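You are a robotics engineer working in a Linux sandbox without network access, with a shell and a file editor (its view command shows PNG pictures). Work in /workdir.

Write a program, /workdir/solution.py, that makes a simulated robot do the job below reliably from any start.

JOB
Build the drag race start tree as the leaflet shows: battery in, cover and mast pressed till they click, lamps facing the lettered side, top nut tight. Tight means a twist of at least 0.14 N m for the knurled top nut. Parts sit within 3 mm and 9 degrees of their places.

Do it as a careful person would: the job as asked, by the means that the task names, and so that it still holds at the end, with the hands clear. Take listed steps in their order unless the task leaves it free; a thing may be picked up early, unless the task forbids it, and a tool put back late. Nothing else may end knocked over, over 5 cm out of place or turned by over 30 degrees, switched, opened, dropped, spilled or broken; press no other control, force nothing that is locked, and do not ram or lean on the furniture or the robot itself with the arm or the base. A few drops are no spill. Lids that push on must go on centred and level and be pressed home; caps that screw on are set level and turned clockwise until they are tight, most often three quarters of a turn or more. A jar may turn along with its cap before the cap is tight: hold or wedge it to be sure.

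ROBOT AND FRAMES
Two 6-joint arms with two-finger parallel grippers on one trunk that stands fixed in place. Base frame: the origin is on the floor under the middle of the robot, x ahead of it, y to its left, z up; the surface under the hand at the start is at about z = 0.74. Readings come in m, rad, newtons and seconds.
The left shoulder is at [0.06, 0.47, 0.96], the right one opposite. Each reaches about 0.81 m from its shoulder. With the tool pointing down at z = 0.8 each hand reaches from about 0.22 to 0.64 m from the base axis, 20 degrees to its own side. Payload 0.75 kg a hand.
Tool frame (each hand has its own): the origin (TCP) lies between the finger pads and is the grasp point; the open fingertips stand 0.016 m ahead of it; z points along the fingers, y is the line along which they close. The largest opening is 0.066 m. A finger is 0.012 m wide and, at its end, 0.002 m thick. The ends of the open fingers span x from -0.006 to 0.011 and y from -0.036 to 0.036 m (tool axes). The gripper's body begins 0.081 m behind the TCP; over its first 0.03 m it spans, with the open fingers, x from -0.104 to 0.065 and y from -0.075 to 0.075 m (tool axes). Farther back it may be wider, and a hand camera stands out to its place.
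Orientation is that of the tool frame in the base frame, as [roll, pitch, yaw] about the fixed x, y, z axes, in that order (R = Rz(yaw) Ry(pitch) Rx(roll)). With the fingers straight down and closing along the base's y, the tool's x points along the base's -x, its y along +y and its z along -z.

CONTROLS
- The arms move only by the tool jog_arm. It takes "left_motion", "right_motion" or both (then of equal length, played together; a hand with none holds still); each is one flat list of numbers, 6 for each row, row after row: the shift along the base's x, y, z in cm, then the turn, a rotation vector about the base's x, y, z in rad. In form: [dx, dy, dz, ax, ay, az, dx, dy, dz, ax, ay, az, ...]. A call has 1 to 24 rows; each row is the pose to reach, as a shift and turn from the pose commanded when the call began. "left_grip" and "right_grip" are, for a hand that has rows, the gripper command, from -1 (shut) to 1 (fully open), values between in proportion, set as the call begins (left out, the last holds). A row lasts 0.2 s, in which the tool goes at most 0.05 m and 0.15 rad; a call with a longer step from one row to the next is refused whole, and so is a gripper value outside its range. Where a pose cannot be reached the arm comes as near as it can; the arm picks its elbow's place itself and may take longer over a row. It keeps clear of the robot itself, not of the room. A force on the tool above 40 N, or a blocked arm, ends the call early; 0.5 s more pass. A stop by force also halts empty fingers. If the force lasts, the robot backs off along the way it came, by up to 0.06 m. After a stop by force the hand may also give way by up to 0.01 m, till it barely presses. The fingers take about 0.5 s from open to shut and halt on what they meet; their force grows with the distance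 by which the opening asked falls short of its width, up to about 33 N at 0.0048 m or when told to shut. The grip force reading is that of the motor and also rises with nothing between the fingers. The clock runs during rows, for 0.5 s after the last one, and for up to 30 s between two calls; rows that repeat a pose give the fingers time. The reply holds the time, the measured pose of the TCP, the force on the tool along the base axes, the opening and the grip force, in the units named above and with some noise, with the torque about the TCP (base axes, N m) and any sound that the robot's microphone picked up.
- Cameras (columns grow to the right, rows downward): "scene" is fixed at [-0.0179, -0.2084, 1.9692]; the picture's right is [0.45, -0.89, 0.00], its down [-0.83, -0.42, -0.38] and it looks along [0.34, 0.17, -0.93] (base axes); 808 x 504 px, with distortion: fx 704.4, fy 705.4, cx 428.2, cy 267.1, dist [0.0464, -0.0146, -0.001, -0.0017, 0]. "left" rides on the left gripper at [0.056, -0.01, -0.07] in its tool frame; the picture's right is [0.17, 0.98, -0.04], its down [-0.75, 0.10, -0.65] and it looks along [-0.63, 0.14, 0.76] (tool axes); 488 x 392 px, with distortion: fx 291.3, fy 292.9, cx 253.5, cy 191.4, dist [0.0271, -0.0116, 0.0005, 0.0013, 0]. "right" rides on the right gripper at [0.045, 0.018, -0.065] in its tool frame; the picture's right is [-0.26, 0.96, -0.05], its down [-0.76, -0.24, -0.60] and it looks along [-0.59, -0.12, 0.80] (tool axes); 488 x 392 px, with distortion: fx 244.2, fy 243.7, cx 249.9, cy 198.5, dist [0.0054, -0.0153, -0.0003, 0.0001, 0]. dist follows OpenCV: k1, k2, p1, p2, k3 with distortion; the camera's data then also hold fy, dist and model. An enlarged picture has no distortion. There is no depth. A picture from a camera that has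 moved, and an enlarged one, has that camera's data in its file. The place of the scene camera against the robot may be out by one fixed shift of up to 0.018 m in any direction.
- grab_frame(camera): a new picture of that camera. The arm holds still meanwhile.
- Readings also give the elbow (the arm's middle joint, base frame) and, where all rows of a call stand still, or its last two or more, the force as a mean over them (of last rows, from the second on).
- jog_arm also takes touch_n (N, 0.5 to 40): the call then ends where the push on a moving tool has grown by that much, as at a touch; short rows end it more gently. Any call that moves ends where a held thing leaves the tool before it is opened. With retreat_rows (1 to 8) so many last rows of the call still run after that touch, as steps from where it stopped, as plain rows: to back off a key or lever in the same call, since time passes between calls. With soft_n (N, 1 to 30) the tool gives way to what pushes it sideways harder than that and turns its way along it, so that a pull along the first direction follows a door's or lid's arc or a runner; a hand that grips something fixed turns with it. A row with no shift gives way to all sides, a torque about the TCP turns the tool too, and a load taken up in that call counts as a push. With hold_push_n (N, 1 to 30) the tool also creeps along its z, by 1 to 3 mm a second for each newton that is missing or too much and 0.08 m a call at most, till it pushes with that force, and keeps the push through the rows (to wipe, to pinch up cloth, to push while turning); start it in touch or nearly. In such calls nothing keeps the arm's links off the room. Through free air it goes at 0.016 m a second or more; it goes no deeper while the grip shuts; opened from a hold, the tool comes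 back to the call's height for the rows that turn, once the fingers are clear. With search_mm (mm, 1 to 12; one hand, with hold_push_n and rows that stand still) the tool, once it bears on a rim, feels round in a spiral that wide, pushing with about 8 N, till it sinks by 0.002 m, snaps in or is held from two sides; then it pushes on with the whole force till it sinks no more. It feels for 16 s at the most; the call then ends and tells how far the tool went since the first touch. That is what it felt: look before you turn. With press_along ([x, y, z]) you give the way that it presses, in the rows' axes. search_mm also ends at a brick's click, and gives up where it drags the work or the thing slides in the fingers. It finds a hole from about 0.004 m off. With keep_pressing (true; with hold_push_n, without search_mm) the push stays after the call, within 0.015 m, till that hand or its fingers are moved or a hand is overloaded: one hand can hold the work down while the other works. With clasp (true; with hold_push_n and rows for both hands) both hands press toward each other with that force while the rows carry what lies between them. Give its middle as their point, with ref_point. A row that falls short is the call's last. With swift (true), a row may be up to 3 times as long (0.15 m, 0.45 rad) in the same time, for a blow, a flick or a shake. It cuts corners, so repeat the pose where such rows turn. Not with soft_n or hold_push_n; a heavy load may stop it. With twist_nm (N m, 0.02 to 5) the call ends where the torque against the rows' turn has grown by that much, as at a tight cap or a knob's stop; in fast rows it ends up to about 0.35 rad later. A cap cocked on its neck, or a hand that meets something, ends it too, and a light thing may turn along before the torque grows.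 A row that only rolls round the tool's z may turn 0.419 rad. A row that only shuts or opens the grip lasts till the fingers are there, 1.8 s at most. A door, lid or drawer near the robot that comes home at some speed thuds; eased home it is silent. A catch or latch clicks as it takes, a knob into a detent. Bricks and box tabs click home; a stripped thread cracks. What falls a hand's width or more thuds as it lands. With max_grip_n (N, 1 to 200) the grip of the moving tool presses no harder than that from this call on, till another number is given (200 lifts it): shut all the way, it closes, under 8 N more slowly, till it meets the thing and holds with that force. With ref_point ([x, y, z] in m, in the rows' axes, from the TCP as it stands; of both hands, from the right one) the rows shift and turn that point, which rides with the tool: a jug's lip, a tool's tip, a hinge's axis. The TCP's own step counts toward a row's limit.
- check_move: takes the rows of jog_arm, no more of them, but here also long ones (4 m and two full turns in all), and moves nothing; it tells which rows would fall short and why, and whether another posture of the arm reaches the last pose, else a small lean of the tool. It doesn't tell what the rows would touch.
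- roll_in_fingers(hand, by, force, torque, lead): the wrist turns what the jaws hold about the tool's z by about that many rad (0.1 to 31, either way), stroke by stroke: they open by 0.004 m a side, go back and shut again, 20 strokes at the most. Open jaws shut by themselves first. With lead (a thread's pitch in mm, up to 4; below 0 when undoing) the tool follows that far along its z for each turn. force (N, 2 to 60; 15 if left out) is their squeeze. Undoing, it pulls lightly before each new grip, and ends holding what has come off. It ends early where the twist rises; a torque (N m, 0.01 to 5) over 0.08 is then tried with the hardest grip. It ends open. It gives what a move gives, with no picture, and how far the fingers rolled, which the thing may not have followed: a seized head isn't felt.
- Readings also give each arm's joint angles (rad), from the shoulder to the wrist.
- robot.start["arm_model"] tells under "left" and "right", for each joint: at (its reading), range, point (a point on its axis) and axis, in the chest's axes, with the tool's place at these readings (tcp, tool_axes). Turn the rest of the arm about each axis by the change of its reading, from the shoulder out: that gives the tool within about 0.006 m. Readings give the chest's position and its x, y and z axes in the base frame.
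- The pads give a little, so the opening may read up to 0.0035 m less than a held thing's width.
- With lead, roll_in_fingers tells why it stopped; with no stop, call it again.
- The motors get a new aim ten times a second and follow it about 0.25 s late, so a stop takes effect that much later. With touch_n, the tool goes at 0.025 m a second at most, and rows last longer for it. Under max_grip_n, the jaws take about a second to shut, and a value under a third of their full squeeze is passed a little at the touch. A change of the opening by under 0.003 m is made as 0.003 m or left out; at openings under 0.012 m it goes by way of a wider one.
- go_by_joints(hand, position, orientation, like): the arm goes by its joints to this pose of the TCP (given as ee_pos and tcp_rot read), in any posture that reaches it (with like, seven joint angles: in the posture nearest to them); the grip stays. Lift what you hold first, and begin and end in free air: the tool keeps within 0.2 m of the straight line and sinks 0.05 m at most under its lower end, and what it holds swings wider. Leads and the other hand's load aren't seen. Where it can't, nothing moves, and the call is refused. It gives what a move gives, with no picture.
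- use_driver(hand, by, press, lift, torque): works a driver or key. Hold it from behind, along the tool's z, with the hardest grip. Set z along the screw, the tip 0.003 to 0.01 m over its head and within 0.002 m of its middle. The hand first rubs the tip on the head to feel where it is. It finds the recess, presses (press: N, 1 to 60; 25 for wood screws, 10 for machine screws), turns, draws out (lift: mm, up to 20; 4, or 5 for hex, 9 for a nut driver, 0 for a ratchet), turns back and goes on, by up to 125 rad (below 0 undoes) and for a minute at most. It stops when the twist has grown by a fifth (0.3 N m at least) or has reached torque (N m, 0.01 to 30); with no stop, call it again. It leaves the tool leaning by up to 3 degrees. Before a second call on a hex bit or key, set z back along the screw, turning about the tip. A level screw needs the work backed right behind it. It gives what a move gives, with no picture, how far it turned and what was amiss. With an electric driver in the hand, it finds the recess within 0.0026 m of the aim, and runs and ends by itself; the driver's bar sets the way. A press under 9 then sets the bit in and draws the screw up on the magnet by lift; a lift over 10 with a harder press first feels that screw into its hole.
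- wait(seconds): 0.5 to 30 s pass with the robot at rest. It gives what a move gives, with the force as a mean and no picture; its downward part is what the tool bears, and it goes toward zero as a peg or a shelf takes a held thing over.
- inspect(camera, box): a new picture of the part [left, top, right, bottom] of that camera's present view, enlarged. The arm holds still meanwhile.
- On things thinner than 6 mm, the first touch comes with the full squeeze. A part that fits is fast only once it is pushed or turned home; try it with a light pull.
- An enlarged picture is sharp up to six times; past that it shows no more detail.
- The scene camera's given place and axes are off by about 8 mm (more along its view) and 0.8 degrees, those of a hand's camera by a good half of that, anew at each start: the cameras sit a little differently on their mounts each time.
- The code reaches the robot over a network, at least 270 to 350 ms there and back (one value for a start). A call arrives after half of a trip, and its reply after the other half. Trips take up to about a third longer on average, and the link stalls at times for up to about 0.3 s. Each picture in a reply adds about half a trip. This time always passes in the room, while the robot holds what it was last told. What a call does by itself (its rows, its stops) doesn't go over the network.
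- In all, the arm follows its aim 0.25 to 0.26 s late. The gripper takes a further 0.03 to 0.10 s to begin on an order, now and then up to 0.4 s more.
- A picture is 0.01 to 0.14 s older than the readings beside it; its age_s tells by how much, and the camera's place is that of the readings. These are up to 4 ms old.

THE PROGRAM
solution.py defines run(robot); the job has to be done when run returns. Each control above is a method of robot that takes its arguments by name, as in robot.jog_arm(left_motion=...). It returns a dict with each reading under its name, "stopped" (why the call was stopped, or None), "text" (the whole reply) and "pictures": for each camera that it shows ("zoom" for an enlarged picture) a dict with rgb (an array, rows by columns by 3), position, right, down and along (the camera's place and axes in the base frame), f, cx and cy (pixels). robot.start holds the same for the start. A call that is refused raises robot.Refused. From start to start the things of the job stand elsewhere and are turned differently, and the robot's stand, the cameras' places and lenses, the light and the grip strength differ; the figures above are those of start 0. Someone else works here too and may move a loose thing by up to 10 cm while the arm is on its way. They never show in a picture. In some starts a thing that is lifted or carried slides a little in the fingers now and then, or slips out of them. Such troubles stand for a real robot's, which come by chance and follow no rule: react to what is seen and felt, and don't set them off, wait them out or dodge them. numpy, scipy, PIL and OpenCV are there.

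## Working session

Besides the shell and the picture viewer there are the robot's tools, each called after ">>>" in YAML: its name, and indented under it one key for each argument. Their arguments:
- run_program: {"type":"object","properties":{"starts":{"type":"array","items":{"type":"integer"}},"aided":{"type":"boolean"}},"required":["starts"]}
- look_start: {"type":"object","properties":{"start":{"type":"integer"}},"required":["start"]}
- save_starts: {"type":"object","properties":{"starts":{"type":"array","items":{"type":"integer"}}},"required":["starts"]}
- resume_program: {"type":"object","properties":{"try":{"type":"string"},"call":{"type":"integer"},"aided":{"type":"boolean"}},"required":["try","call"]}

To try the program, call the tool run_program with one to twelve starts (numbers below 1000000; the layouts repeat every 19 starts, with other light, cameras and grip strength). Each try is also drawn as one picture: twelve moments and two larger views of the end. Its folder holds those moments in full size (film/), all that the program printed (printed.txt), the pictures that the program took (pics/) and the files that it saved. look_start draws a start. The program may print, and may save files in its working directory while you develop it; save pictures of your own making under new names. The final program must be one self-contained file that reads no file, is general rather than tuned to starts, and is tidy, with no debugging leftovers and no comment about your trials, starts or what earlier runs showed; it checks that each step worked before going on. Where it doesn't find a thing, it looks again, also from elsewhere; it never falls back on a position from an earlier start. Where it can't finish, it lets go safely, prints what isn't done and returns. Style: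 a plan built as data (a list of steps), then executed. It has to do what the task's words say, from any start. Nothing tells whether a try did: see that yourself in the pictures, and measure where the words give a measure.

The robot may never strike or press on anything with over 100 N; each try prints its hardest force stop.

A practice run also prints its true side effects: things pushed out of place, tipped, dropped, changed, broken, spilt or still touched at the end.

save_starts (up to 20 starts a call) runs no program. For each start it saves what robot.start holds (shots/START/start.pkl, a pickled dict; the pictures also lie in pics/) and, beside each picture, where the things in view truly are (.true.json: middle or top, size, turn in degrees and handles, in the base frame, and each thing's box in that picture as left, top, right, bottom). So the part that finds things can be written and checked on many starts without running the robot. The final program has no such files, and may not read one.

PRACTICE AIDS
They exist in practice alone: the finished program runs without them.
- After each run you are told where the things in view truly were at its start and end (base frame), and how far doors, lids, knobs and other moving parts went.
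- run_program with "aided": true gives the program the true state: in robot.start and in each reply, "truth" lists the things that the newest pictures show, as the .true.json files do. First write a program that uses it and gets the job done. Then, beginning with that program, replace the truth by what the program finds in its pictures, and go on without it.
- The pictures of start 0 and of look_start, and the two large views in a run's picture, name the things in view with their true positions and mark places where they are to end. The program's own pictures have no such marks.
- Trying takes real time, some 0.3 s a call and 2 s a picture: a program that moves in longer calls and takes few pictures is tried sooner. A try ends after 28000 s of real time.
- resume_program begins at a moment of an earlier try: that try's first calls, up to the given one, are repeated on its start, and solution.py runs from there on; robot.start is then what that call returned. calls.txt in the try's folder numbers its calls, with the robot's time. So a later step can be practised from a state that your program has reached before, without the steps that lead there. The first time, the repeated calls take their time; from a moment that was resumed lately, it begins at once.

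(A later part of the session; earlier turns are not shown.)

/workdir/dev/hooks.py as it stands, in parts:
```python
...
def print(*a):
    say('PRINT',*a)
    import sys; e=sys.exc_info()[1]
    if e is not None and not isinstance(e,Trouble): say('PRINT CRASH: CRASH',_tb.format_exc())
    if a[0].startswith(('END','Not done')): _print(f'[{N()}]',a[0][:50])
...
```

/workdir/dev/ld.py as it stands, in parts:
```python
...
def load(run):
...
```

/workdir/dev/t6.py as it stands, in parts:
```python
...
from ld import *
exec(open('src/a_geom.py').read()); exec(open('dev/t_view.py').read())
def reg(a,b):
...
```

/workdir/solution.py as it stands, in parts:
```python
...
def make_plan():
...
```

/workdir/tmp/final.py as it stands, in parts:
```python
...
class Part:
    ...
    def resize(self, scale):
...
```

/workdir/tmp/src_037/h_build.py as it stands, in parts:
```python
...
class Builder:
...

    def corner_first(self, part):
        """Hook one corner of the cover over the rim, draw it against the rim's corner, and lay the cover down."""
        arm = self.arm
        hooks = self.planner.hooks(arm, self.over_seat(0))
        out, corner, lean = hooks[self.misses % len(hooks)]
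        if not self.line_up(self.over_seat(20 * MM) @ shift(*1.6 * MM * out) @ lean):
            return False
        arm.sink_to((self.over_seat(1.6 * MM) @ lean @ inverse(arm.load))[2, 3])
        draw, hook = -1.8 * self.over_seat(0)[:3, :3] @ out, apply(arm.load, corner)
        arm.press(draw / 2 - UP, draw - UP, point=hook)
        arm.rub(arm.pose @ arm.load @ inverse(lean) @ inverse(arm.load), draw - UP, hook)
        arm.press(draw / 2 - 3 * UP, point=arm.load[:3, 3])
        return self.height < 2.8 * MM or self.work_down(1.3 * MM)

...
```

```bash
cd /workdir && cat src/[a-y]_*.py > tmp/final.py && cat > dev/lint.py <<'EOF'
import ast,sys,re,collections
src=open(sys.argv[1]).read(); t=ast.parse(src)
names=collections.Counter(); attrs=collections.Counter(); stores=collections.Counter()
for n in ast.walk(t):
    if isinstance(n,ast.Name) and isinstance(n.ctx,ast.Load): names[n.id]+=1
    if isinstance(n,ast.Attribute):
        (attrs if isinstance(n.ctx,ast.Load) else stores)[n.attr]+=1
for n in t.body:
    if isinstance(n,(ast.Import,ast.ImportFrom)):
        for a in n.names:
            if not names[(a.asname or a.name)]: print('unused import',a.name)
    elif isinstance(n,(ast.FunctionDef,ast.ClassDef)):
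        if not names[n.name]: print('unused def',n.name)
        if isinstance(n,ast.ClassDef):
            for m in n.body:
                if isinstance(m,ast.FunctionDef) and not m.name.startswith('__') and not attrs[m.name]: print('unused method',n.name,m.name)
                if isinstance(m,ast.AnnAssign) and not attrs[m.target.id]: print('unused field',n.name,m.target.id)
    elif isinstance(n,ast.Assign):
        for x in ast.walk(n):
            if isinstance(x,ast.Name) and isinstance(x.ctx,ast.Store) and not names[x.id]: print('unused const',x.id)
for a in stores:
    if not attrs[a]: print('attr stored never read',a)
for f in ast.walk(t):
    if isinstance(f,ast.FunctionDef):
        ld={x.id for x in ast.walk(f) if isinstance(x,ast.Name) and isinstance(x.ctx,ast.Load)}
        st={x.id for x in ast.walk(f) if isinstance(x,ast.Name) and isinstance(x.ctx,ast.Store)}
        for s in st-ld:
            if s!='_': print('unused local',f.name,s)
        for a in f.args.args:
            if a.arg not in ld and a.arg not in('self','_'): print('unused arg',f.name,a.arg)
import builtins
defined={x.id for x in ast.walk(t) if isinstance(x,ast.Name) and isinstance(x.ctx,ast.Store)}|{x.name for x in ast.walk(t) if isinstance(x,(ast.FunctionDef,ast.ClassDef))}|{x.arg for x in ast.walk(t) if isinstance(x,ast.arg)}|{(a.asname or a.name) for n in ast.walk(t) if isinstance(n,(ast.Import,ast.ImportFrom)) for a in n.names}|{h.name for h in ast.walk(t) if isinstance(h,ast.ExceptHandler)}
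for n in names:
    if n not in defined and not hasattr(builtins,n): print('undefined',n)
print('longest line',max(map(len,src.splitlines())))
EOF
python3 dev/lint.py tmp/final.py; grep -n "print(\|open(\|imwrite\|pickle\|truth\|TODO" tmp/final.py; grep -n "#" tmp/final.py | cut -c1-190
```

```text
unused arg corner_first part
longest line 136
2438:            print(f"{step.task}: {trouble}")
2447:            print("Not done: " + "; ".join(step.task for step in plan[index:]))
19:# ---------------------------------------------------------------- geometry
89:# ---------------------------------------------------------------- pictures and the mat's grid
106:        self.telling = np.ones(self.size[::-1], np.float32)      # zero where an edge is known to be no part's
210:    # Height and phase come from the densest patch; the fit then grows outward from it.
288:# ---------------------------------------------------------------- edge models and their fit to pictures
525:    share: float      # of the edge points in view that the picture bears out
526:    count: float      # of the edge points in view
595:# ---------------------------------------------------------------- the kit's parts, in mm at nominal size
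596:# In each part's frame z is up from its underside and -y is the front, as it sits on the finished tree.
731:    boxes: tuple            # (low, high) corners of the boxes that cover it
732:    period: float           # the turn about z after which it is the same again
733:    grips: tuple = ()       # (direction of closing about z, width, point for the fingertips, most tilt in degrees, cost)
734:    paint: tuple = ()       # points on its coloured surfaces
761:# ---------------------------------------------------------------- the arms
763:HALF_PLAY = np.array([5.0, 11.5, 7.5, 2.5, 2.5, 4.5]) * 1e-3     # each joint's friction band, rad
764:RUN_UP = np.array([8, 7, 9, 8, -16, 14]) * 1e-3                  # and its last stretch of way to a fine position
765:STIFFNESS = np.array([43.0, 265.0, 227.0, 78.0, 37.0, 10.4])     # of each joint's servo, N m/rad
766:MOST_LAG = 0.035                                                 # of a joint behind its command in free air, rad
767:MOVING = [0, 1, 3, 4, 5, 6]                                      # the six real joints among the seven read
768:TIP = np.array([3.4, 0.0, 15.5]) * MM                            # middle between the fingertips, tool frame
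838:    SPREAD = np.r_[[0.015] * 3, 0.008, 0.008, 0.04,      # the robot's stand
839:                   [0.001] * 3, 0.008, 0.008, 0.04,      # the tool on the wrist
840:                   FIXED, [0.03] * 4, FIXED,             # the joints' zeros
841:                   FIXED, [0.02] * 4, FIXED]             # the joints' give under gravity
936:        self.load = np.eye(4)          # the pose of what it holds, in the tool frame
937:        self.side = np.zeros(6)        # where in its friction band each joint's command lies, -1 to 1
1109:# ---------------------------------------------------------------- the bench: what lies where
1110:# The world frame is the mat's: z up from its surface, x along its grid and away from the robot.
1115:MAT_RIM = 22 * MM               # from the outermost crossings of the grid to the mat's edge
1117:THROAT = 91 * MM                # how far the mast may pass the underside of a held pod
1225:        self.refuted = []      # (kind, pose) of finds that a closer look did not bear out
1226:        self.first_views = self.first_poses = None      # the scene camera's, and the parts' before the work
1227:        self.bare = np.zeros((0, 3))              # the grid's crossings that have been seen
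1228:        self.low = self.high = np.zeros(2)        # and the corners of the mat as far as they tell
1272:    # ---- the scene camera
1325:    # ---- finding parts in an overhead view
1454:    # ---- the hand cameras
1549:        if part.kind is MAST:      # too slim for its turn to be seen, and so long that a slight lean matters
1591:# ---------------------------------------------------------------- choosing grasps, places and paths
1593:HOVER = 45 * MM                 # the hand looks, and lifts to, this far over a grasp
1594:LEAD_IN = 17 * MM               # a part is lined up this far over the place where it goes in
1595:SLIDE_COST = 4.0                # of sliding the base at all
1596:CARRY_COST = 3.0                # of carrying a thing once more, as against an awkward grasp
1597:AWKWARD = 9.0                   # a move that costs more than this is near the edge of the arm's reach
1598:STEEPEST = {NUT: 0.1, MAST: 1.1}    # how far the hand may lean as it puts such a part in
1615:    fits: bool        # whether the goal is the part's seat
1626:    back = shift(*-TIP * (0.2 if kind is NUT else 1, 1, 1))      # the nut has to lie on the wrist's own axis
1651:        self.site = None            # where the base is to be moved
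1652:        self.leeway = 0.0           # how much farther than usual the hand may go beyond the mat
1694:        sight = unit(cameras[..., :3, 2] - 0.25 * cameras[..., :3, 1])      # over the fingers
1993:# ---------------------------------------------------------------- the work
1995:FIRM_TWIST, TIGHT_TWIST = 0.22, 0.17     # N m on the nut: aimed at, and the least that is taken for tight
2006:        self.arm = None        # the arm that is out over the mat
2007:        self.move = None       # the move that is under way
2008:        self.twin = np.eye(4)  # the seat, in the base's frame, that the held part is bound for
2010:        self.rounds = 0        # how often the mat has been searched
2011:        self.misses = 0        # how often the present part has failed to go in
2012:        self.moments = []      # the wrist's torque readings while it turns the nut; most are its own friction
2014:    # ---- getting about and looking
2054:    # ---- taking and setting down
2157:    # ---- putting parts in
2289:    # ---- the nut
2319:    # ---- after a mishap
2334:    # ---- the steps
2401:# ---------------------------------------------------------------- the plan
2403:LAMPS = ("red", "green", "amber", "amber", "amber", "white")     # from the foot of the mast up
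```

```bash
cd /workdir; ls; ls shots | head -60 | tr '\n' ' '; ls -d */037* 2>/dev/null
```

```text
dev
pics
runs
shots
solution.py
src
start0
tmp
0 1 10 100 101 102 103 104 105 106 107 108 109 11 110 111 112 113 114 115 116 117 118 119 12 13 14 15 16 17 18 19 2 3 4 5 6 7 8 9 runs/037_start260
runs/037_start261
runs/037_start262
runs/037_start263
runs/037_start264
runs/037_start265
runs/037_start266
runs/037_start267
runs/037_start270
runs/037_start271
runs/037_start272
runs/037_start273
```

```bash
cd /workdir && ls runs/037_start260 runs/037_start260/pics | head -40; python3 - <<'EOF'
import json,glob
f=sorted(glob.glob('/workdir/shots/100/pics/*scene*.true.json'))
print(f)
d=json.load(open(f[0]))
d=d if isinstance(d,list) else d.get('things',d)
for t in d: print(str(t)[:200])
EOF
```

```text
runs/037_start260:
calls.txt
dbg_0015_find.jpg
dbg_0022_find.jpg
dbg_0024_find.jpg
dbg_0027_find.jpg
dbg_0037_find.jpg
dbg_0039_find.jpg
dbg_0042_find.jpg
dbg_0046_refit_base.jpg
dbg_0065_refit_base.jpg
dbg_0068_refit_battery.jpg
dbg_0077_held.jpg
dbg_0077_mouth.jpg
dbg_0077_refit_base.jpg
dbg_0088_refit_base.jpg
dbg_0088_seat.jpg
dbg_0091_refit_cover.jpg
dbg_0099_held.jpg
dbg_0107_refit_cover.jpg
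dbg_0110_refit_cover.jpg
dbg_0120_held.jpg
dbg_0120_mouth.jpg
dbg_0120_refit_base.jpg
dbg_0135_refit_base.jpg
dbg_0135_seat.jpg
dbg_0149_refit_mast.jpg
dbg_0159_held.jpg
dbg_0159_mouth.jpg
dbg_0159_refit_base.jpg
dbg_0175_refit_base.jpg
dbg_0175_seat.jpg
dbg_0177_refit_base.jpg
dbg_0188_refit_red_pod.jpg
dbg_0200_find.jpg
dbg_0204_refit_red_pod.jpg
dbg_0213_held.jpg
dbg_0213_mouth.jpg
dbg_0213_refit_base.jpg
dbg_0229_refit_base.jpg
['/workdir/shots/100/pics/000_scene.true.json']
{'name': 'start tree base', 'centre': [0.409, -0.145, 0.76], 'size': [0.141, 0.08, 0.038], 'yaw': -7.0, 'tilt': 0, 'foot_top_z': [0.74, 0.779], 'box': [403, 205, 477, 277]}
{'name': 'block battery', 'centre': [0.414, 0.094, 0.749], 'size': [0.027, 0.049, 0.018], 'yaw': -146.0, 'tilt': 0, 'foot_top_z': [0.74, 0.758], 'box': [340, 165, 356, 176]}
{'name': 'red lamp pod', 'centre': [0.344, 0.024, 0.751], 'size': [0.058, 0.029, 0.021], 'yaw': 107.0, 'tilt': 0, 'foot_top_z': [0.74, 0.762], 'box': [340, 206, 370, 229]}
{'name': 'green lamp pod', 'centre': [0.498, 0.011, 0.751], 'size': [0.058, 0.029, 0.021], 'yaw': 160.0, 'tilt': 0, 'foot_top_z': [0.74, 0.762], 'box': [394, 154, 423, 180]}
{'name': 'amber lamp pod', 'centre': [0.284, -0.165, 0.751], 'size': [0.058, 0.029, 0.021], 'yaw': -122.0, 'tilt': 0, 'foot_top_z': [0.74, 0.762], 'box': [400, 277, 423, 309]}
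{'name': 'amber lamp pod', 'centre': [0.422, 0.026, 0.751], 'size': [0.058, 0.029, 0.021], 'yaw': -126.0, 'tilt': 0, 'foot_top_z': [0.74, 0.762], 'box': [370, 172, 389, 203]}
{'name': 'amber lamp pod', 'centre': [0.268, -0.352, 0.751], 'size': [0.058, 0.029, 0.021], 'yaw': -96.0, 'tilt': 3, 'foot_top_z': [0.739, 0.763], 'box': [466, 342, 498, 373]}
{'name': 'white lamp pod', 'centre': [0.531, 0.101, 0.751], 'size': [0.058, 0.029, 0.021], 'yaw': -147.0, 'tilt': 0, 'foot_top_z': [0.74, 0.762], 'box': [376, 116, 392, 146]}
{'name': 'battery cover', 'centre': [0.361, -0.244, 0.752], 'size': [0.039, 0.062, 0.023], 'yaw': -62.0, 'tilt': 0, 'foot_top_z': [0.74, 0.764], 'box': [452, 270, 477, 306]}
{'name': 'square mast', 'centre': [0.475, -0.265, 0.825], 'size': [0.012, 0.012, 0.159], 'yaw': -96.0, 'tilt': 0, 'foot_top_z': [0.745, 0.905], 'box': [504, 226, 527, 254]}
{'name': 'knurled top nut', 'centre': [0.533, -0.281, 0.75], 'size': [0.027, 0.027, 0.02], 'yaw': 114.0, 'tilt': 0, 'foot_top_z': [0.74, 0.761], 'box': [521, 228, 536, 243]}
{'name': 'boxed car', 'centre': [0.372, -0.518, 0.752], 'size': [0.092, 0.039, 0.026], 'yaw': 7.0, 'tilt': 0, 'foot_top_z': [0.739, 0.765], 'box': [562, 345, 599, 397]}
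{'name': 'flat teal box left front ear', 'centre': [0.317, -0.572, 0.74], 'handles': [[0.296, -0.578, 0.74]], 'moves': 'turns', 'axis': [0.11, 0.99, 0.0], 'pivot': [0.344, -0.574, 0.74], 'now': -0.0, 
{'name': 'flat teal box left side', 'centre': [0.41, -0.582, 0.74], 'moves': 'turns', 'axis': [0.99, -0.11, 0.0], 'pivot': [0.407, -0.603, 0.74], 'now': 0.0, 'shut_open': [90.0, 0.0], 'box': [589, 389
{'name': 'flat teal box left back ear', 'centre': [0.499, -0.592, 0.74], 'handles': [[0.516, -0.603, 0.74]], 'moves': 'turns', 'axis': [-0.11, -0.99, 0.0], 'pivot': [0.475, -0.589, 0.74], 'now': 0.0, 
{'name': 'flat teal box front wall', 'centre': [0.308, -0.669, 0.74], 'moves': 'turns', 'axis': [0.11, 0.99, 0.0], 'pivot': [0.33, -0.672, 0.74], 'now': -0.0, 'shut_open': [90.0, 0.0], 'box': [590, 41
```

```bash
cd /workdir && python3 - <<'EOF'
import json,glob,cv2,numpy as np
tiles=[]
for s in range(100,120):
    d=json.load(open(f'/workdir/shots/{s}/pics/000_scene.true.json'))
    d=d if isinstance(d,list) else d.get('things',d)
    t=[t for t in d if 'leaflet' in t['name'] or 'sheet' in t['name']]
    if not t: print(s,[x['name'] for x in d]); continue
    l,tp,r,b=t[0]['box']; im=cv2.imread(f'/workdir/shots/{s}/pics/000_scene.png')
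    c=im[max(tp,0):b,max(l,0):r]
    tiles.append(cv2.resize(c,(300,260),interpolation=cv2.INTER_CUBIC))
while len(tiles)%5: tiles.append(tiles[0]*0)
cv2.imwrite('tmp/leaf_m.png',np.vstack([np.hstack(tiles[i:i+5]) for i in range(0,len(tiles),5)]))
EOF
```

```text
100 ['start tree base', 'block battery', 'red lamp pod', 'green lamp pod', 'amber lamp pod', 'amber lamp pod', 'amber lamp pod', 'white lamp pod', 'battery cover', 'square mast', 'knurled top nut', 'boxed car', 'flat teal box left front ear', 'flat teal box left side', 'flat teal box left back ear', 'flat teal box front wall']
101 ['start tree base', 'block battery', 'red lamp pod', 'green lamp pod', 'amber lamp pod', 'amber lamp pod', 'amber lamp pod', 'white lamp pod', 'battery cover', 'square mast', 'knurled top nut', 'boxed car', 'flat teal box left front ear', 'flat teal box left side', 'flat teal box left back ear']
105 ['start tree base', 'block battery', 'red lamp pod', 'green lamp pod', 'amber lamp pod', 'amber lamp pod', 'amber lamp pod', 'white lamp pod', 'battery cover', 'square mast', 'knurled top nut']
110 ['start tree base', 'block battery', 'red lamp pod', 'green lamp pod', 'amber lamp pod', 'amber lamp pod', 'amber lamp pod', 'white lamp pod', 'battery cover', 'square mast', 'knurled top nut', 'boxed car', 'flat teal box left front ear', 'flat teal box left side', 'flat teal box left back ear', 'flat teal box wall top']
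119 ['start tree base', 'block battery', 'red lamp pod', 'green lamp pod', 'amber lamp pod', 'amber lamp pod', 'amber lamp pod', 'white lamp pod', 'battery cover', 'square mast', 'knurled top nut', 'boxed car', 'flat teal box left front ear', 'flat teal box left side', 'flat teal box left back ear', 'flat teal box wall top']
```

View /workdir/tmp/leaf_m.png

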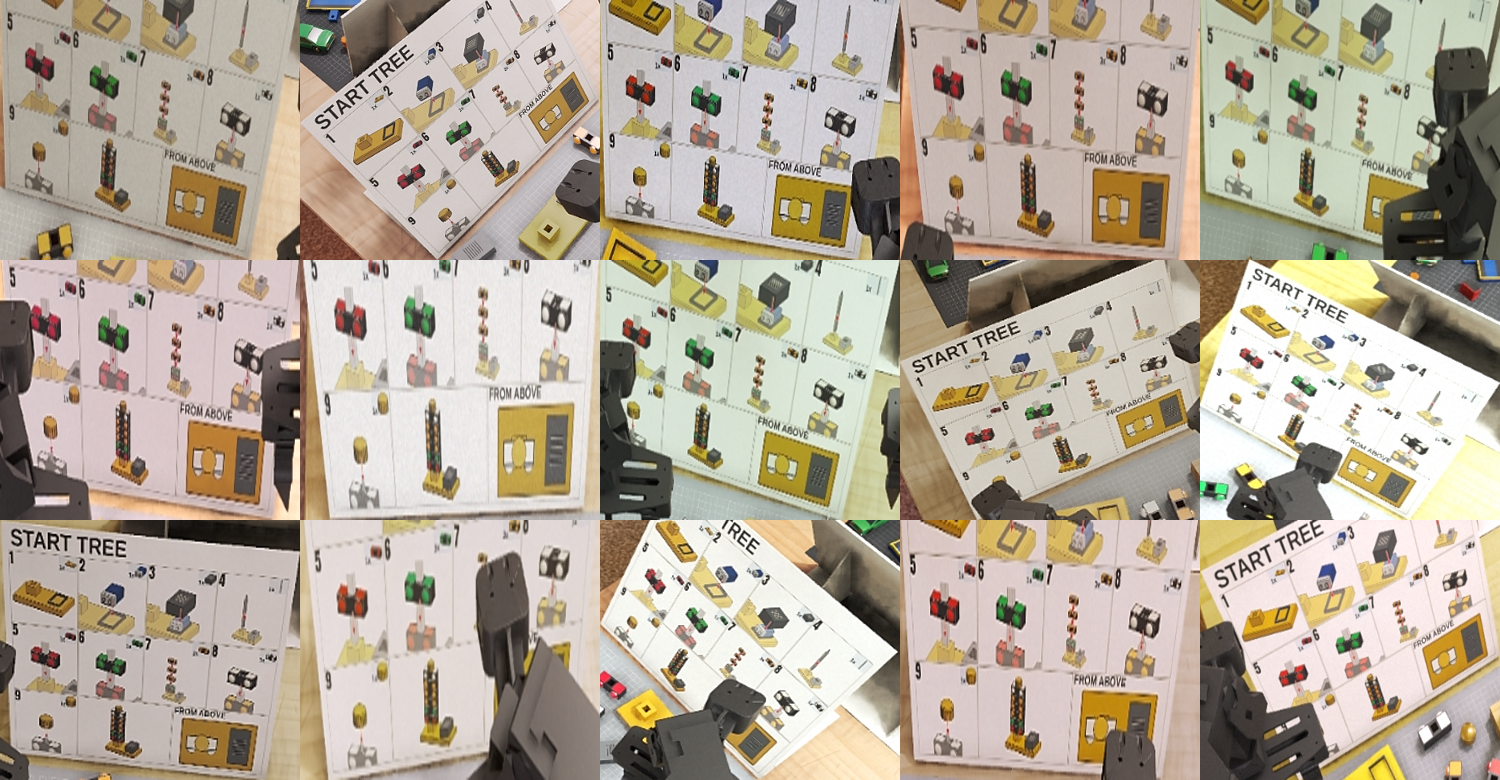

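```bash
cd /workdir && python3 - <<'EOF'
p='src/a_geom.py'
s=open(p).read()
doc='''"""Builds the drag race start tree: battery, cover, mast, six lamp pods and the top nut.

The grid on the mat gives every camera's true pose, and so calibrates the arms. Parts are found, on the mat and in
the fingers, by fitting edge models to the pictures. The plan is the list of steps at the end of this file; each step
checks its own result and is begun anew after a mishap.
"""

'''
if not s.startswith('"""'): open(p,'w').write(doc+s)
p='src/h_build.py'
s=open(p).read()
s=s.replace('def corner_first(self, part):','def corner_first(self, _):')
open(p,'w').write(s)
EOF
cat src/[a-y]_*.py > solution.py && python3 dev/lint.py solution.py && python3 -c "import solution; print(len(solution.make_plan()))" && rm -rf __pycache__ && md5sum solution.py && cp solution.py tmp/final_038.py
```

```text
longest line 136
12
38016a4cfbcb9f1ee0bf0cbbbb5107b6  solution.py
```

>>> run_program:
  starts: [274,275,276,277,278,279,280,281,282,283,284,285]

```text
start 274: the program ran to its end; ended at 2177 s after 836 calls; force stops 0; side effects: none; picture: runs/038_start274/film.png
truly, at the start (base frame, m): start tree base middle [0.485, -0.008, 0.766], turned -98.0 degrees; block battery middle [0.398, -0.145, 0.756], turned 6.0 degrees; red lamp pod middle [0.389, 0.053, 0.758], turned 68.0 degrees; green lamp pod middle [0.369, 0.233, 0.758], turned 90.0 degrees; amber lamp pod middle [0.518, -0.168, 0.758], turned 173.0 degrees; amber lamp pod middle [0.468, 0.197, 0.758], turned -151.0 degrees; amber lamp pod middle [0.366, -0.032, 0.758], turned 10.0 degrees; white lamp pod middle [0.497, 0.12, 0.758], turned 97.0 degrees; battery cover middle [0.585, 0.106, 0.759], turned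 -20.0 degrees; square mast middle [0.46, -0.206, 0.829], turned -102.0 degrees; knurled top nut middle [0.371, 0.141, 0.757], turned 61.0 degrees; boxed car middle [0.307, -0.4, 0.765], turned -42.0 degrees; start tree leaflet middle [0.685, -0.081, 0.879], turned -102.0 degrees; flat teal box left front ear middle [0.271, -0.494, 0.748], turned to -0.0 degrees (shut 90.0, open 0.0)
truly, at the end (base frame, m): start tree base middle [0.336, -0.072, 0.766], turned -97.0 degrees; block battery middle [0.331, -0.11, 0.774], turned -97.0 degrees; red lamp pod middle [0.336, -0.043, 0.794], turned -94.0 degrees; green lamp pod middle [0.336, -0.043, 0.815], turned -96.0 degrees; amber lamp pod middle [0.336, -0.043, 0.855], turned -97.0 degrees; amber lamp pod middle [0.336, -0.043, 0.875], turned -98.0 degrees; amber lamp pod middle [0.336, -0.043, 0.835], turned -96.0 degrees; white lamp pod middle [0.336, -0.043, 0.896], turned -96.0 degrees; battery cover middle [0.332, -0.11, 0.776], turned -96.0 degrees; knurled top nut middle [0.339, -0.043, 0.916], turned 19.0 degrees; flat teal box right front ear middle [0.229, -0.685, 0.748], turned to -0.0 degrees (shut 90.0, open 0.0); boxed car middle [0.287, -0.803, 0.759], turned -12.0 degrees; flat teal box right side middle [0.319, -0.705, 0.748], turned to 0.0 degrees (shut 90.0, open 0.0); flat teal box right back ear middle [0.407, -0.725, 0.748], turned to 0.0 degrees (shut 90.0, open 0.0)
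truly, parts that move: flat teal box left front ear turns from 90 (shut) to 0 (open) degrees: -0 at the start, -0 to -0 on the way, -0 at the end; flat teal box back wall turns from 90 (shut) to 0 (open) degrees: -0 at the start, -0 to -0 on the way, -0 at the end; flat teal box left back ear turns from 90 (shut) to 0 (open) degrees: 0 at the start, 0 to 0 on the way, 0 at the end; flat teal box left side turns from 90 (shut) to 0 (open) degrees: 0 at the start, 0 to 0 on the way, 0 at the end; flat teal box lid turns from 90 (shut) to 0 (open) degrees: -0 at the start, -0 to -0 on the way, -0 at the end; flat teal box front wall turns from 90 (shut) to 0 (open) degrees: -0 at the start, -0 to -0 on the way, -0 at the end; flat teal box right side turns from 90 (shut) to 0 (open) degrees: 0 at the start, 0 to 0 on the way, 0 at the end; flat teal box left lid wing turns from 90 (shut) to 0 (open) degrees: 0 at the start, 0 to 0 on the way, 0 at the end
lay the battery in its bay: the battery does not sit in its place
slide on lamp pod 5 (amber): the amber pod does not sit in its place

start 275: the program ran to its end; ended at 2676 s after 990 calls; force stops 0; side effects: none; picture: runs/038_start275/film.png
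truly, at the start (base frame, m): start tree base middle [0.548, 0.263, 0.769], turned -24.0 degrees; block battery middle [0.496, 0.136, 0.759], turned 127.0 degrees; red lamp pod middle [0.426, -0.15, 0.76], turned 20.0 degrees; green lamp pod middle [0.422, 0.285, 0.76], turned 179.0 degrees; amber lamp pod middle [0.45, 0.068, 0.76], turned 89.0 degrees; amber lamp pod middle [0.393, 0.064, 0.76], turned -109.0 degrees; amber lamp pod middle [0.414, 0.352, 0.76], turned -65.0 degrees; white lamp pod middle [0.327, 0.132, 0.76], turned -64.0 degrees; battery cover middle [0.493, -0.027, 0.761], turned 68.0 degrees; square mast middle [0.499, -0.077, 0.833], turned -98.0 degrees; knurled top nut middle [0.519, 0.055, 0.76], turned 125.0 degrees; boxed car middle [0.483, -0.247, 0.791], turned 101.0 degrees; start tree leaflet middle [0.714, 0.065, 0.881], turned -98.0 degrees; flat teal box left front ear middle [0.335, -0.38, 0.75], turned to -0.0 degrees (shut 90.0, open 0.0); flat teal box left side middle [0.427, -0.392, 0.75], turned to 0.0 degrees (shut 90.0, open 0.0)
truly, at the end (base frame, m): start tree base middle [0.398, 0.065, 0.769], turned -22.0 degrees; block battery middle [0.435, 0.05, 0.777], turned -22.0 degrees; red lamp pod middle [0.369, 0.073, 0.798], turned -22.0 degrees; green lamp pod middle [0.369, 0.073, 0.819], turned -22.0 degrees; amber lamp pod middle [0.369, 0.073, 0.839], turned -22.0 degrees; amber lamp pod middle [0.369, 0.073, 0.86], turned -22.0 degrees; amber lamp pod middle [0.369, 0.073, 0.881], turned -22.0 degrees; white lamp pod middle [0.369, 0.073, 0.901], turned -23.0 degrees; battery cover middle [0.434, 0.05, 0.779], turned 158.0 degrees; square mast middle [0.37, 0.076, 0.846], turned -112.0 degrees; knurled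 top nut middle [0.37, 0.076, 0.923], turned -16.0 degrees; boxed car middle [0.389, -0.748, 0.763], turned -36.0 degrees; flat teal box right front ear middle [0.308, -0.574, 0.75], turned to -0.0 degrees (shut 90.0, open 0.0); flat teal box right side middle [0.4, -0.587, 0.75], turned to 0.0 degrees (shut 90.0, open 0.0); flat teal box inner wall middle [0.275, -0.471, 0.75], turned to 0.0 degrees (shut 90.0, open 0.0)
truly, parts that move: flat teal box left front ear turns from 90 (shut) to 0 (open) degrees: -0 at the start, -0 to -0 on the way, -0 at the end; flat teal box left side turns from 90 (shut) to 0 (open) degrees: 0 at the start, 0 to 0 on the way, 0 at the end; flat teal box left back ear turns from 90 (shut) to 0 (open) degrees: 0 at the start, 0 to 0 on the way, 0 at the end; flat teal box left lid wing turns from 90 (shut) to 0 (open) degrees: 0 at the start, 0 to 0 on the way, 0 at the end; flat teal box back wall turns from 90 (shut) to 0 (open) degrees: -0 at the start, -0 to -0 on the way, -0 at the end; flat teal box right side turns from 90 (shut) to 0 (open) degrees: 0 at the start, 0 to 0 on the way, 0 at the end; flat teal box right front ear turns from 90 (shut) to 0 (open) degrees: -0 at the start, -0 to -0 on the way, -0 at the end; flat teal box right back ear turns from 90 (shut) to 0 (open) degrees: 0 at the start, 0 to 0 on the way, 0 at the end
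slide on lamp pod 1 (red): the red pod is not to be seen where it was
slide on lamp pod 1 (red): the red pod is not to be seen where it was
slide on lamp pod 1 (red): the red pod is not to be seen where it was
slide on lamp pod 1 (red): the red pod is not to be seen where it was

start 276: the program ran to its end; ended at 2027 s after 808 calls; force stops 0; side effects: none; picture: runs/038_start276/film.png
truly, at the start (base frame, m): start tree base middle [0.5, 0.0, 0.764], turned 6.0 degrees; block battery middle [0.455, 0.189, 0.753], turned -50.0 degrees; red lamp pod middle [0.534, 0.152, 0.755], turned 87.0 degrees; green lamp pod middle [0.568, -0.117, 0.755], turned -51.0 degrees; amber lamp pod middle [0.348, 0.1, 0.755], turned -87.0 degrees; amber lamp pod middle [0.4, -0.172, 0.755], turned 108.0 degrees; amber lamp pod middle [0.373, 0.19, 0.755], turned -166.0 degrees; white lamp pod middle [0.468, -0.111, 0.755], turned 17.0 degrees; battery cover middle [0.375, -0.084, 0.756], turned -90.0 degrees; square mast middle [0.56, -0.207, 0.832], turned -88.0 degrees; knurled top nut middle [0.431, -0.296, 0.755], turned -101.0 degrees; boxed car middle [0.469, -0.444, 0.761], turned 39.0 degrees; start tree leaflet middle [0.746, -0.029, 0.875], turned -88.0 degrees
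truly, at the end (base frame, m): start tree base middle [0.43, -0.15, 0.764], turned 6.0 degrees; block battery middle [0.471, -0.145, 0.774], turned 6.0 degrees; red lamp pod middle [0.4, -0.157, 0.794], turned 9.0 degrees; green lamp pod middle [0.4, -0.157, 0.816], turned 6.0 degrees; amber lamp pod middle [0.4, -0.157, 0.838], turned 8.0 degrees; amber lamp pod middle [0.4, -0.157, 0.881], turned 7.0 degrees; amber lamp pod middle [0.4, -0.157, 0.86], turned 7.0 degrees; white lamp pod middle [0.4, -0.158, 0.903], turned 6.0 degrees; battery cover middle [0.472, -0.146, 0.775], turned 6.0 degrees; knurled top nut middle [0.4, -0.154, 0.925], turned -69.0 degrees; flat teal box inner wall middle [0.408, -0.634, 0.744], turned to 0.0 degrees (shut 90.0, open 0.0)
truly, parts that move: flat teal box inner wall turns from 90 (shut) to 0 (open) degrees: 0 at the start, 0 to 0 on the way, 0 at the end; flat teal box wall top turns from 90 (shut) to 0 (open) degrees: -0 at the start, -0 to -0 on the way, -0 at the end; flat teal box front wall turns from 90 (shut) to 0 (open) degrees: -0 at the start, -0 to -0 on the way, -0 at the end; flat teal box left front ear turns from 90 (shut) to 0 (open) degrees: -0 at the start, -0 to -0 on the way, -0 at the end; flat teal box left side turns from 90 (shut) to 0 (open) degrees: 0 at the start, 0 to 0 on the way, 0 at the end; flat teal box left back ear turns from 90 (shut) to 0 (open) degrees: 0 at the start, 0 to 0 on the way, 0 at the end; flat teal box left lid wing turns from 90 (shut) to 0 (open) degrees: 0 at the start, 0 to 0 on the way, 0 at the end; flat teal box right front ear turns from 90 (shut) to 0 (open) degrees: -0 at the start, -0 to -0 on the way, -0 at the end

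start 277: the program ran to its end; ended at 1819 s after 722 calls; force stops 0; side effects: none; picture: runs/038_start277/film.png
truly, at the start (base frame, m): start tree base middle [0.525, -0.025, 0.757], turned -89.0 degrees; block battery middle [0.359, 0.117, 0.747], turned -178.0 degrees; red lamp pod middle [0.501, 0.122, 0.748], turned 60.0 degrees; green lamp pod middle [0.437, -0.287, 0.748], turned -106.0 degrees; amber lamp pod middle [0.298, 0.119, 0.748], turned 98.0 degrees; amber lamp pod middle [0.355, -0.046, 0.748], turned 163.0 degrees; amber lamp pod middle [0.395, 0.054, 0.748], turned 6.0 degrees; white lamp pod middle [0.412, 0.178, 0.748], turned -79.0 degrees; battery cover middle [0.45, -0.168, 0.749], turned -8.0 degrees; square mast middle [0.524, -0.19, 0.825], turned -85.0 degrees; knurled top nut middle [0.33, -0.221, 0.748], turned -140.0 degrees; start tree leaflet middle [0.696, 0.018, 0.869], turned -86.0 degrees; boxed car middle [0.539, -0.457, 0.751], turned 28.0 degrees; flat teal box left front ear middle [0.428, -0.521, 0.737], turned to -0.0 degrees (shut 90.0, open 0.0)
truly, at the end (base frame, m): start tree base middle [0.367, -0.117, 0.757], turned -89.0 degrees; block battery middle [0.366, -0.158, 0.766], turned -89.0 degrees; red lamp pod middle [0.362, -0.085, 0.788], turned -88.0 degrees; green lamp pod middle [0.362, -0.085, 0.81], turned -88.0 degrees; amber lamp pod middle [0.362, -0.085, 0.832], turned -88.0 degrees; amber lamp pod middle [0.362, -0.085, 0.854], turned -89.0 degrees; amber lamp pod middle [0.362, -0.085, 0.876], turned -89.0 degrees; white lamp pod middle [0.362, -0.085, 0.897], turned -88.0 degrees; battery cover middle [0.368, -0.158, 0.768], turned -89.0 degrees; knurled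 top nut middle [0.366, -0.085, 0.92], turned -36.0 degrees; flat teal box inner wall middle [0.388, -0.622, 0.737], turned to 0.0 degrees (shut 90.0, open 0.0)
truly, parts that move: flat teal box left front ear turns from 90 (shut) to 0 (open) degrees: -0 at the start, -0 to -0 on the way, -0 at the end; flat teal box inner wall turns from 90 (shut) to 0 (open) degrees: 0 at the start, 0 to 0 on the way, 0 at the end; flat teal box wall top turns from 90 (shut) to 0 (open) degrees: -0 at the start, -0 to -0 on the way, -0 at the end; flat teal box front wall turns from 90 (shut) to 0 (open) degrees: -0 at the start, -0 to -0 on the way, -0 at the end; flat teal box left side turns from 90 (shut) to 0 (open) degrees: 0 at the start, 0 to 0 on the way, 0 at the end; flat teal box left back ear turns from 90 (shut) to 0 (open) degrees: 0 at the start, 0 to 0 on the way, 0 at the end; flat teal box right side turns from 90 (shut) to 0 (open) degrees: 0 at the start, 0 to 0 on the way, 0 at the end

start 278: the program ran to its end; ended at 1449 s after 590 calls; force stops 0; side effects: none; picture: runs/038_start278/film.png
truly, at the start (base frame, m): start tree base middle [0.321, -0.367, 0.762], turned -18.0 degrees; block battery middle [0.317, -0.113, 0.752], turned -126.0 degrees; red lamp pod middle [0.38, -0.022, 0.754], turned 177.0 degrees; green lamp pod middle [0.52, -0.205, 0.754], turned 77.0 degrees; amber lamp pod middle [0.305, -0.25, 0.754], turned -124.0 degrees; amber lamp pod middle [0.413, -0.246, 0.754], turned -119.0 degrees; amber lamp pod middle [0.49, -0.073, 0.754], turned -152.0 degrees; white lamp pod middle [0.368, 0.099, 0.754], turned 68.0 degrees; battery cover middle [0.399, -0.098, 0.755], turned 41.0 degrees; square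 mast middle [0.44, -0.332, 0.83], turned -102.0 degrees; knurled top nut middle [0.431, 0.058, 0.753], turned 152.0 degrees; boxed car middle [0.326, -0.549, 0.756], turned 19.0 degrees; flat teal box left front ear middle [0.253, -0.622, 0.743], turned to -0.0 degrees (shut 90.0, open 0.0); start tree leaflet middle [0.654, -0.219, 0.874], turned -103.0 degrees; flat teal box left side middle [0.344, -0.641, 0.743], turned to 0.0 degrees (shut 90.0, open 0.0); flat teal box left back ear middle [0.432, -0.66, 0.743], turned to 0.0 degrees (shut 90.0, open 0.0)
truly, at the end (base frame, m): start tree base middle [0.321, -0.367, 0.762], turned -18.0 degrees; block battery middle [0.36, -0.38, 0.77], turned -18.0 degrees; red lamp pod middle [0.29, -0.361, 0.793], turned -19.0 degrees; green lamp pod middle [0.29, -0.361, 0.815], turned -17.0 degrees; amber lamp pod middle [0.29, -0.361, 0.836], turned -16.0 degrees; amber lamp pod middle [0.29, -0.361, 0.858], turned -16.0 degrees; amber lamp pod middle [0.29, -0.361, 0.88], turned -16.0 degrees; white lamp pod middle [0.29, -0.361, 0.902], turned -17.0 degrees; battery cover middle [0.36, -0.379, 0.773], turned -18.0 degrees; knurled top nut middle [0.291, -0.357, 0.924], turned -15.0 degrees; flat teal box inner wall middle [0.187, -0.708, 0.743], turned to 0.0 degrees (shut 90.0, open 0.0); flat teal box right front ear middle [0.213, -0.814, 0.743], turned to -0.0 degrees (shut 90.0, open 0.0); flat teal box wall top middle [0.211, -0.713, 0.743], turned to -0.0 degrees (shut 90.0, open 0.0); flat teal box front wall middle [0.235, -0.718, 0.743], turned to -0.0 degrees (shut 90.0, open 0.0); boxed car middle [0.224, -0.914, 0.756], turned 10.0 degrees; flat teal box right side middle [0.304, -0.833, 0.743], turned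 to 0.0 degrees (shut 90.0, open 0.0)
truly, parts that move: flat teal box left front ear turns from 90 (shut) to 0 (open) degrees: -0 at the start, -0 to -0 on the way, -0 at the end; flat teal box left side turns from 90 (shut) to 0 (open) degrees: 0 at the start, 0 to 0 on the way, 0 at the end; flat teal box left back ear turns from 90 (shut) to 0 (open) degrees: 0 at the start, 0 to 0 on the way, 0 at the end; flat teal box front wall turns from 90 (shut) to 0 (open) degrees: -0 at the start, -0 to -0 on the way, -0 at the end; flat teal box inner wall turns from 90 (shut) to 0 (open) degrees: 0 at the start, 0 to 0 on the way, 0 at the end; flat teal box right front ear turns from 90 (shut) to 0 (open) degrees: -0 at the start, -0 to -0 on the way, -0 at the end; flat teal box wall top turns from 90 (shut) to 0 (open) degrees: -0 at the start, -0 to -0 on the way, -0 at the end; flat teal box back wall turns from 90 (shut) to 0 (open) degrees: -0 at the start, -0 to -0 on the way, -0 at the end

start 279: the program ran to its end; ended at 1721 s after 685 calls; force stops 0; side effects: none; picture: runs/038_start279/film.png
truly, at the start (base frame, m): start tree base middle [0.449, -0.065, 0.751], turned -114.0 degrees; block battery middle [0.364, -0.012, 0.742], turned -33.0 degrees; red lamp pod middle [0.275, -0.242, 0.743], turned -173.0 degrees; green lamp pod middle [0.482, 0.127, 0.743], turned 153.0 degrees; amber lamp pod middle [0.269, -0.122, 0.743], turned 75.0 degrees; amber lamp pod middle [0.431, -0.342, 0.743], turned 61.0 degrees; amber lamp pod middle [0.354, -0.244, 0.743], turned 91.0 degrees; white lamp pod middle [0.27, 0.024, 0.743], turned 107.0 degrees; battery cover middle [0.474, -0.205, 0.744], turned -103.0 degrees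; square mast middle [0.43, -0.257, 0.813], turned -94.0 degrees; knurled top nut middle [0.395, 0.061, 0.743], turned -140.0 degrees; boxed car middle [0.409, -0.469, 0.745], turned 22.0 degrees; flat teal box left side middle [0.381, -0.576, 0.733], turned to 0.0 degrees (shut 90.0, open 0.0); flat teal box left front ear middle [0.288, -0.57, 0.733], turned to -0.0 degrees (shut 90.0, open 0.0); flat teal box left back ear middle [0.471, -0.582, 0.733], turned to 0.0 degrees (shut 90.0, open 0.0); start tree leaflet middle [0.634, -0.099, 0.865], turned -94.0 degrees
truly, at the end (base frame, m): start tree base middle [0.398, -0.126, 0.751], turned -115.0 degrees; block battery middle [0.38, -0.16, 0.76], turned -115.0 degrees; red lamp pod middle [0.407, -0.099, 0.779], turned -113.0 degrees; green lamp pod middle [0.407, -0.099, 0.798], turned -116.0 degrees; amber lamp pod middle [0.407, -0.099, 0.818], turned -115.0 degrees; amber lamp pod middle [0.407, -0.099, 0.838], turned -115.0 degrees; amber lamp pod middle [0.407, -0.099, 0.858], turned -115.0 degrees; white lamp pod middle [0.407, -0.099, 0.877], turned -115.0 degrees; battery cover middle [0.382, -0.16, 0.761], turned 65.0 degrees; knurled top nut middle [0.41, -0.101, 0.898], turned 33.0 degrees; flat teal box inner wall middle [0.235, -0.665, 0.733], turned to 0.0 degrees (shut 90.0, open 0.0); flat teal box right front ear middle [0.276, -0.766, 0.733], turned to -0.0 degrees (shut 90.0, open 0.0); flat teal box wall top middle [0.259, -0.667, 0.733], turned to -0.0 degrees (shut 90.0, open 0.0); flat teal box front wall middle [0.284, -0.668, 0.733], turned to -0.0 degrees (shut 90.0, open 0.0); flat teal box right side middle [0.369, -0.772, 0.733], turned to 0.0 degrees (shut 90.0, open 0.0);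 flat teal box left front ear middle [0.288, -0.57, 0.733], turned to -0.0 degrees (shut 90.0, open 0.0)
truly, parts that move: flat teal box left side turns from 90 (shut) to 0 (open) degrees: 0 at the start, 0 to 0 on the way, 0 at the end; flat teal box left front ear turns from 90 (shut) to 0 (open) degrees: -0 at the start, -0 to -0 on the way, -0 at the end; flat teal box left back ear turns from 90 (shut) to 0 (open) degrees: 0 at the start, 0 to 0 on the way, 0 at the end; flat teal box left lid wing turns from 90 (shut) to 0 (open) degrees: 0 at the start, 0 to 0 on the way, 0 at the end; flat teal box inner wall turns from 90 (shut) to 0 (open) degrees: 0 at the start, 0 to 0 on the way, 0 at the end; flat teal box right front ear turns from 90 (shut) to 0 (open) degrees: -0 at the start, -0 to -0 on the way, -0 at the end; flat teal box wall top turns from 90 (shut) to 0 (open) degrees: -0 at the start, -0 to -0 on the way, -0 at the end; flat teal box front wall turns from 90 (shut) to 0 (open) degrees: -0 at the start, -0 to -0 on the way, -0 at the end

start 280: the program ran to its end; ended at 1857 s after 718 calls; force stops 0; side effects: none; picture: runs/038_start280/film.png
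truly, at the start (base frame, m): start tree base middle [0.454, -0.115, 0.757], turned -97.0 degrees; block battery middle [0.318, -0.12, 0.747], turned 86.0 degrees; red lamp pod middle [0.442, 0.083, 0.749], turned 54.0 degrees; green lamp pod middle [0.467, 0.191, 0.749], turned -70.0 degrees; amber lamp pod middle [0.349, 0.11, 0.749], turned 47.0 degrees; amber lamp pod middle [0.549, 0.127, 0.749], turned -108.0 degrees; amber lamp pod middle [0.472, 0.024, 0.749], turned -39.0 degrees; white lamp pod middle [0.446, -0.286, 0.749], turned -148.0 degrees; battery cover middle [0.368, -0.018, 0.749], turned -135.0 degrees; square mast middle [0.442, -0.223, 0.82], turned -102.0 degrees; knurled top nut middle [0.326, -0.271, 0.748], turned 25.0 degrees; boxed car middle [0.295, -0.407, 0.779], turned -84.0 degrees; flat teal box left back ear middle [0.432, -0.551, 0.738], turned to 0.0 degrees (shut 90.0, open 0.0); flat teal box left side middle [0.344, -0.531, 0.738], turned to 0.0 degrees (shut 90.0, open 0.0); start tree leaflet middle [0.664, -0.061, 0.87], turned -102.0 degrees; flat teal box left lid wing middle [0.517, -0.579, 0.738], turned to 0.0 degrees (shut 90.0, open 0.0)
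truly, at the end (base frame, m): start tree base middle [0.412, -0.104, 0.757], turned -97.0 degrees; block battery middle [0.406, -0.143, 0.766], turned -97.0 degrees; red lamp pod middle [0.412, -0.076, 0.785], turned -97.0 degrees; green lamp pod middle [0.413, -0.076, 0.805], turned -97.0 degrees; amber lamp pod middle [0.413, -0.076, 0.826], turned -97.0 degrees; amber lamp pod middle [0.413, -0.075, 0.866], turned -97.0 degrees; amber lamp pod middle [0.413, -0.075, 0.846], turned -97.0 degrees; white lamp pod middle [0.413, -0.075, 0.886], turned -97.0 degrees; battery cover middle [0.408, -0.143, 0.767], turned 83.0 degrees; knurled top nut middle [0.416, -0.076, 0.907], turned -116.0 degrees; boxed car middle [0.27, -0.82, 0.75], turned -12.0 degrees; flat teal box inner wall middle [0.186, -0.597, 0.738], turned to 0.0 degrees (shut 90.0, open 0.0); flat teal box wall top middle [0.21, -0.603, 0.738], turned to -0.0 degrees (shut 90.0, open 0.0); flat teal box front wall middle [0.235, -0.608, 0.738], turned to -0.0 degrees (shut 90.0, open 0.0); flat teal box middle [0.323, -0.627, 0.738], turned -102.0 degrees; flat teal box left front ear middle [0.253, -0.512, 0.738], turned to -0.0 degrees (shut 90.0, open 0.0)
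truly, parts that move: flat teal box left back ear turns from 90 (shut) to 0 (open) degrees: 0 at the start, 0 to 0 on the way, 0 at the end; flat teal box left side turns from 90 (shut) to 0 (open) degrees: 0 at the start, 0 to 0 on the way, 0 at the end; flat teal box left lid wing turns from 90 (shut) to 0 (open) degrees: 0 at the start, 0 to 0 on the way, 0 at the end; flat teal box back wall turns from 90 (shut) to 0 (open) degrees: -0 at the start, -0 to -0 on the way, -0 at the end; flat teal box front wall turns from 90 (shut) to 0 (open) degrees: -0 at the start, -0 to -0 on the way, -0 at the end; flat teal box lid turns from 90 (shut) to 0 (open) degrees: -0 at the start, -0 to -0 on the way, -0 at the end; flat teal box inner wall turns from 90 (shut) to 0 (open) degrees: 0 at the start, 0 to 0 on the way, 0 at the end; flat teal box wall top turns from 90 (shut) to 0 (open) degrees: -0 at the start, -0 to -0 on the way, -0 at the end

start 281: the program ran to its end; ended at 1878 s after 731 calls; force stops 0; side effects: none; picture: runs/038_start281/film.png
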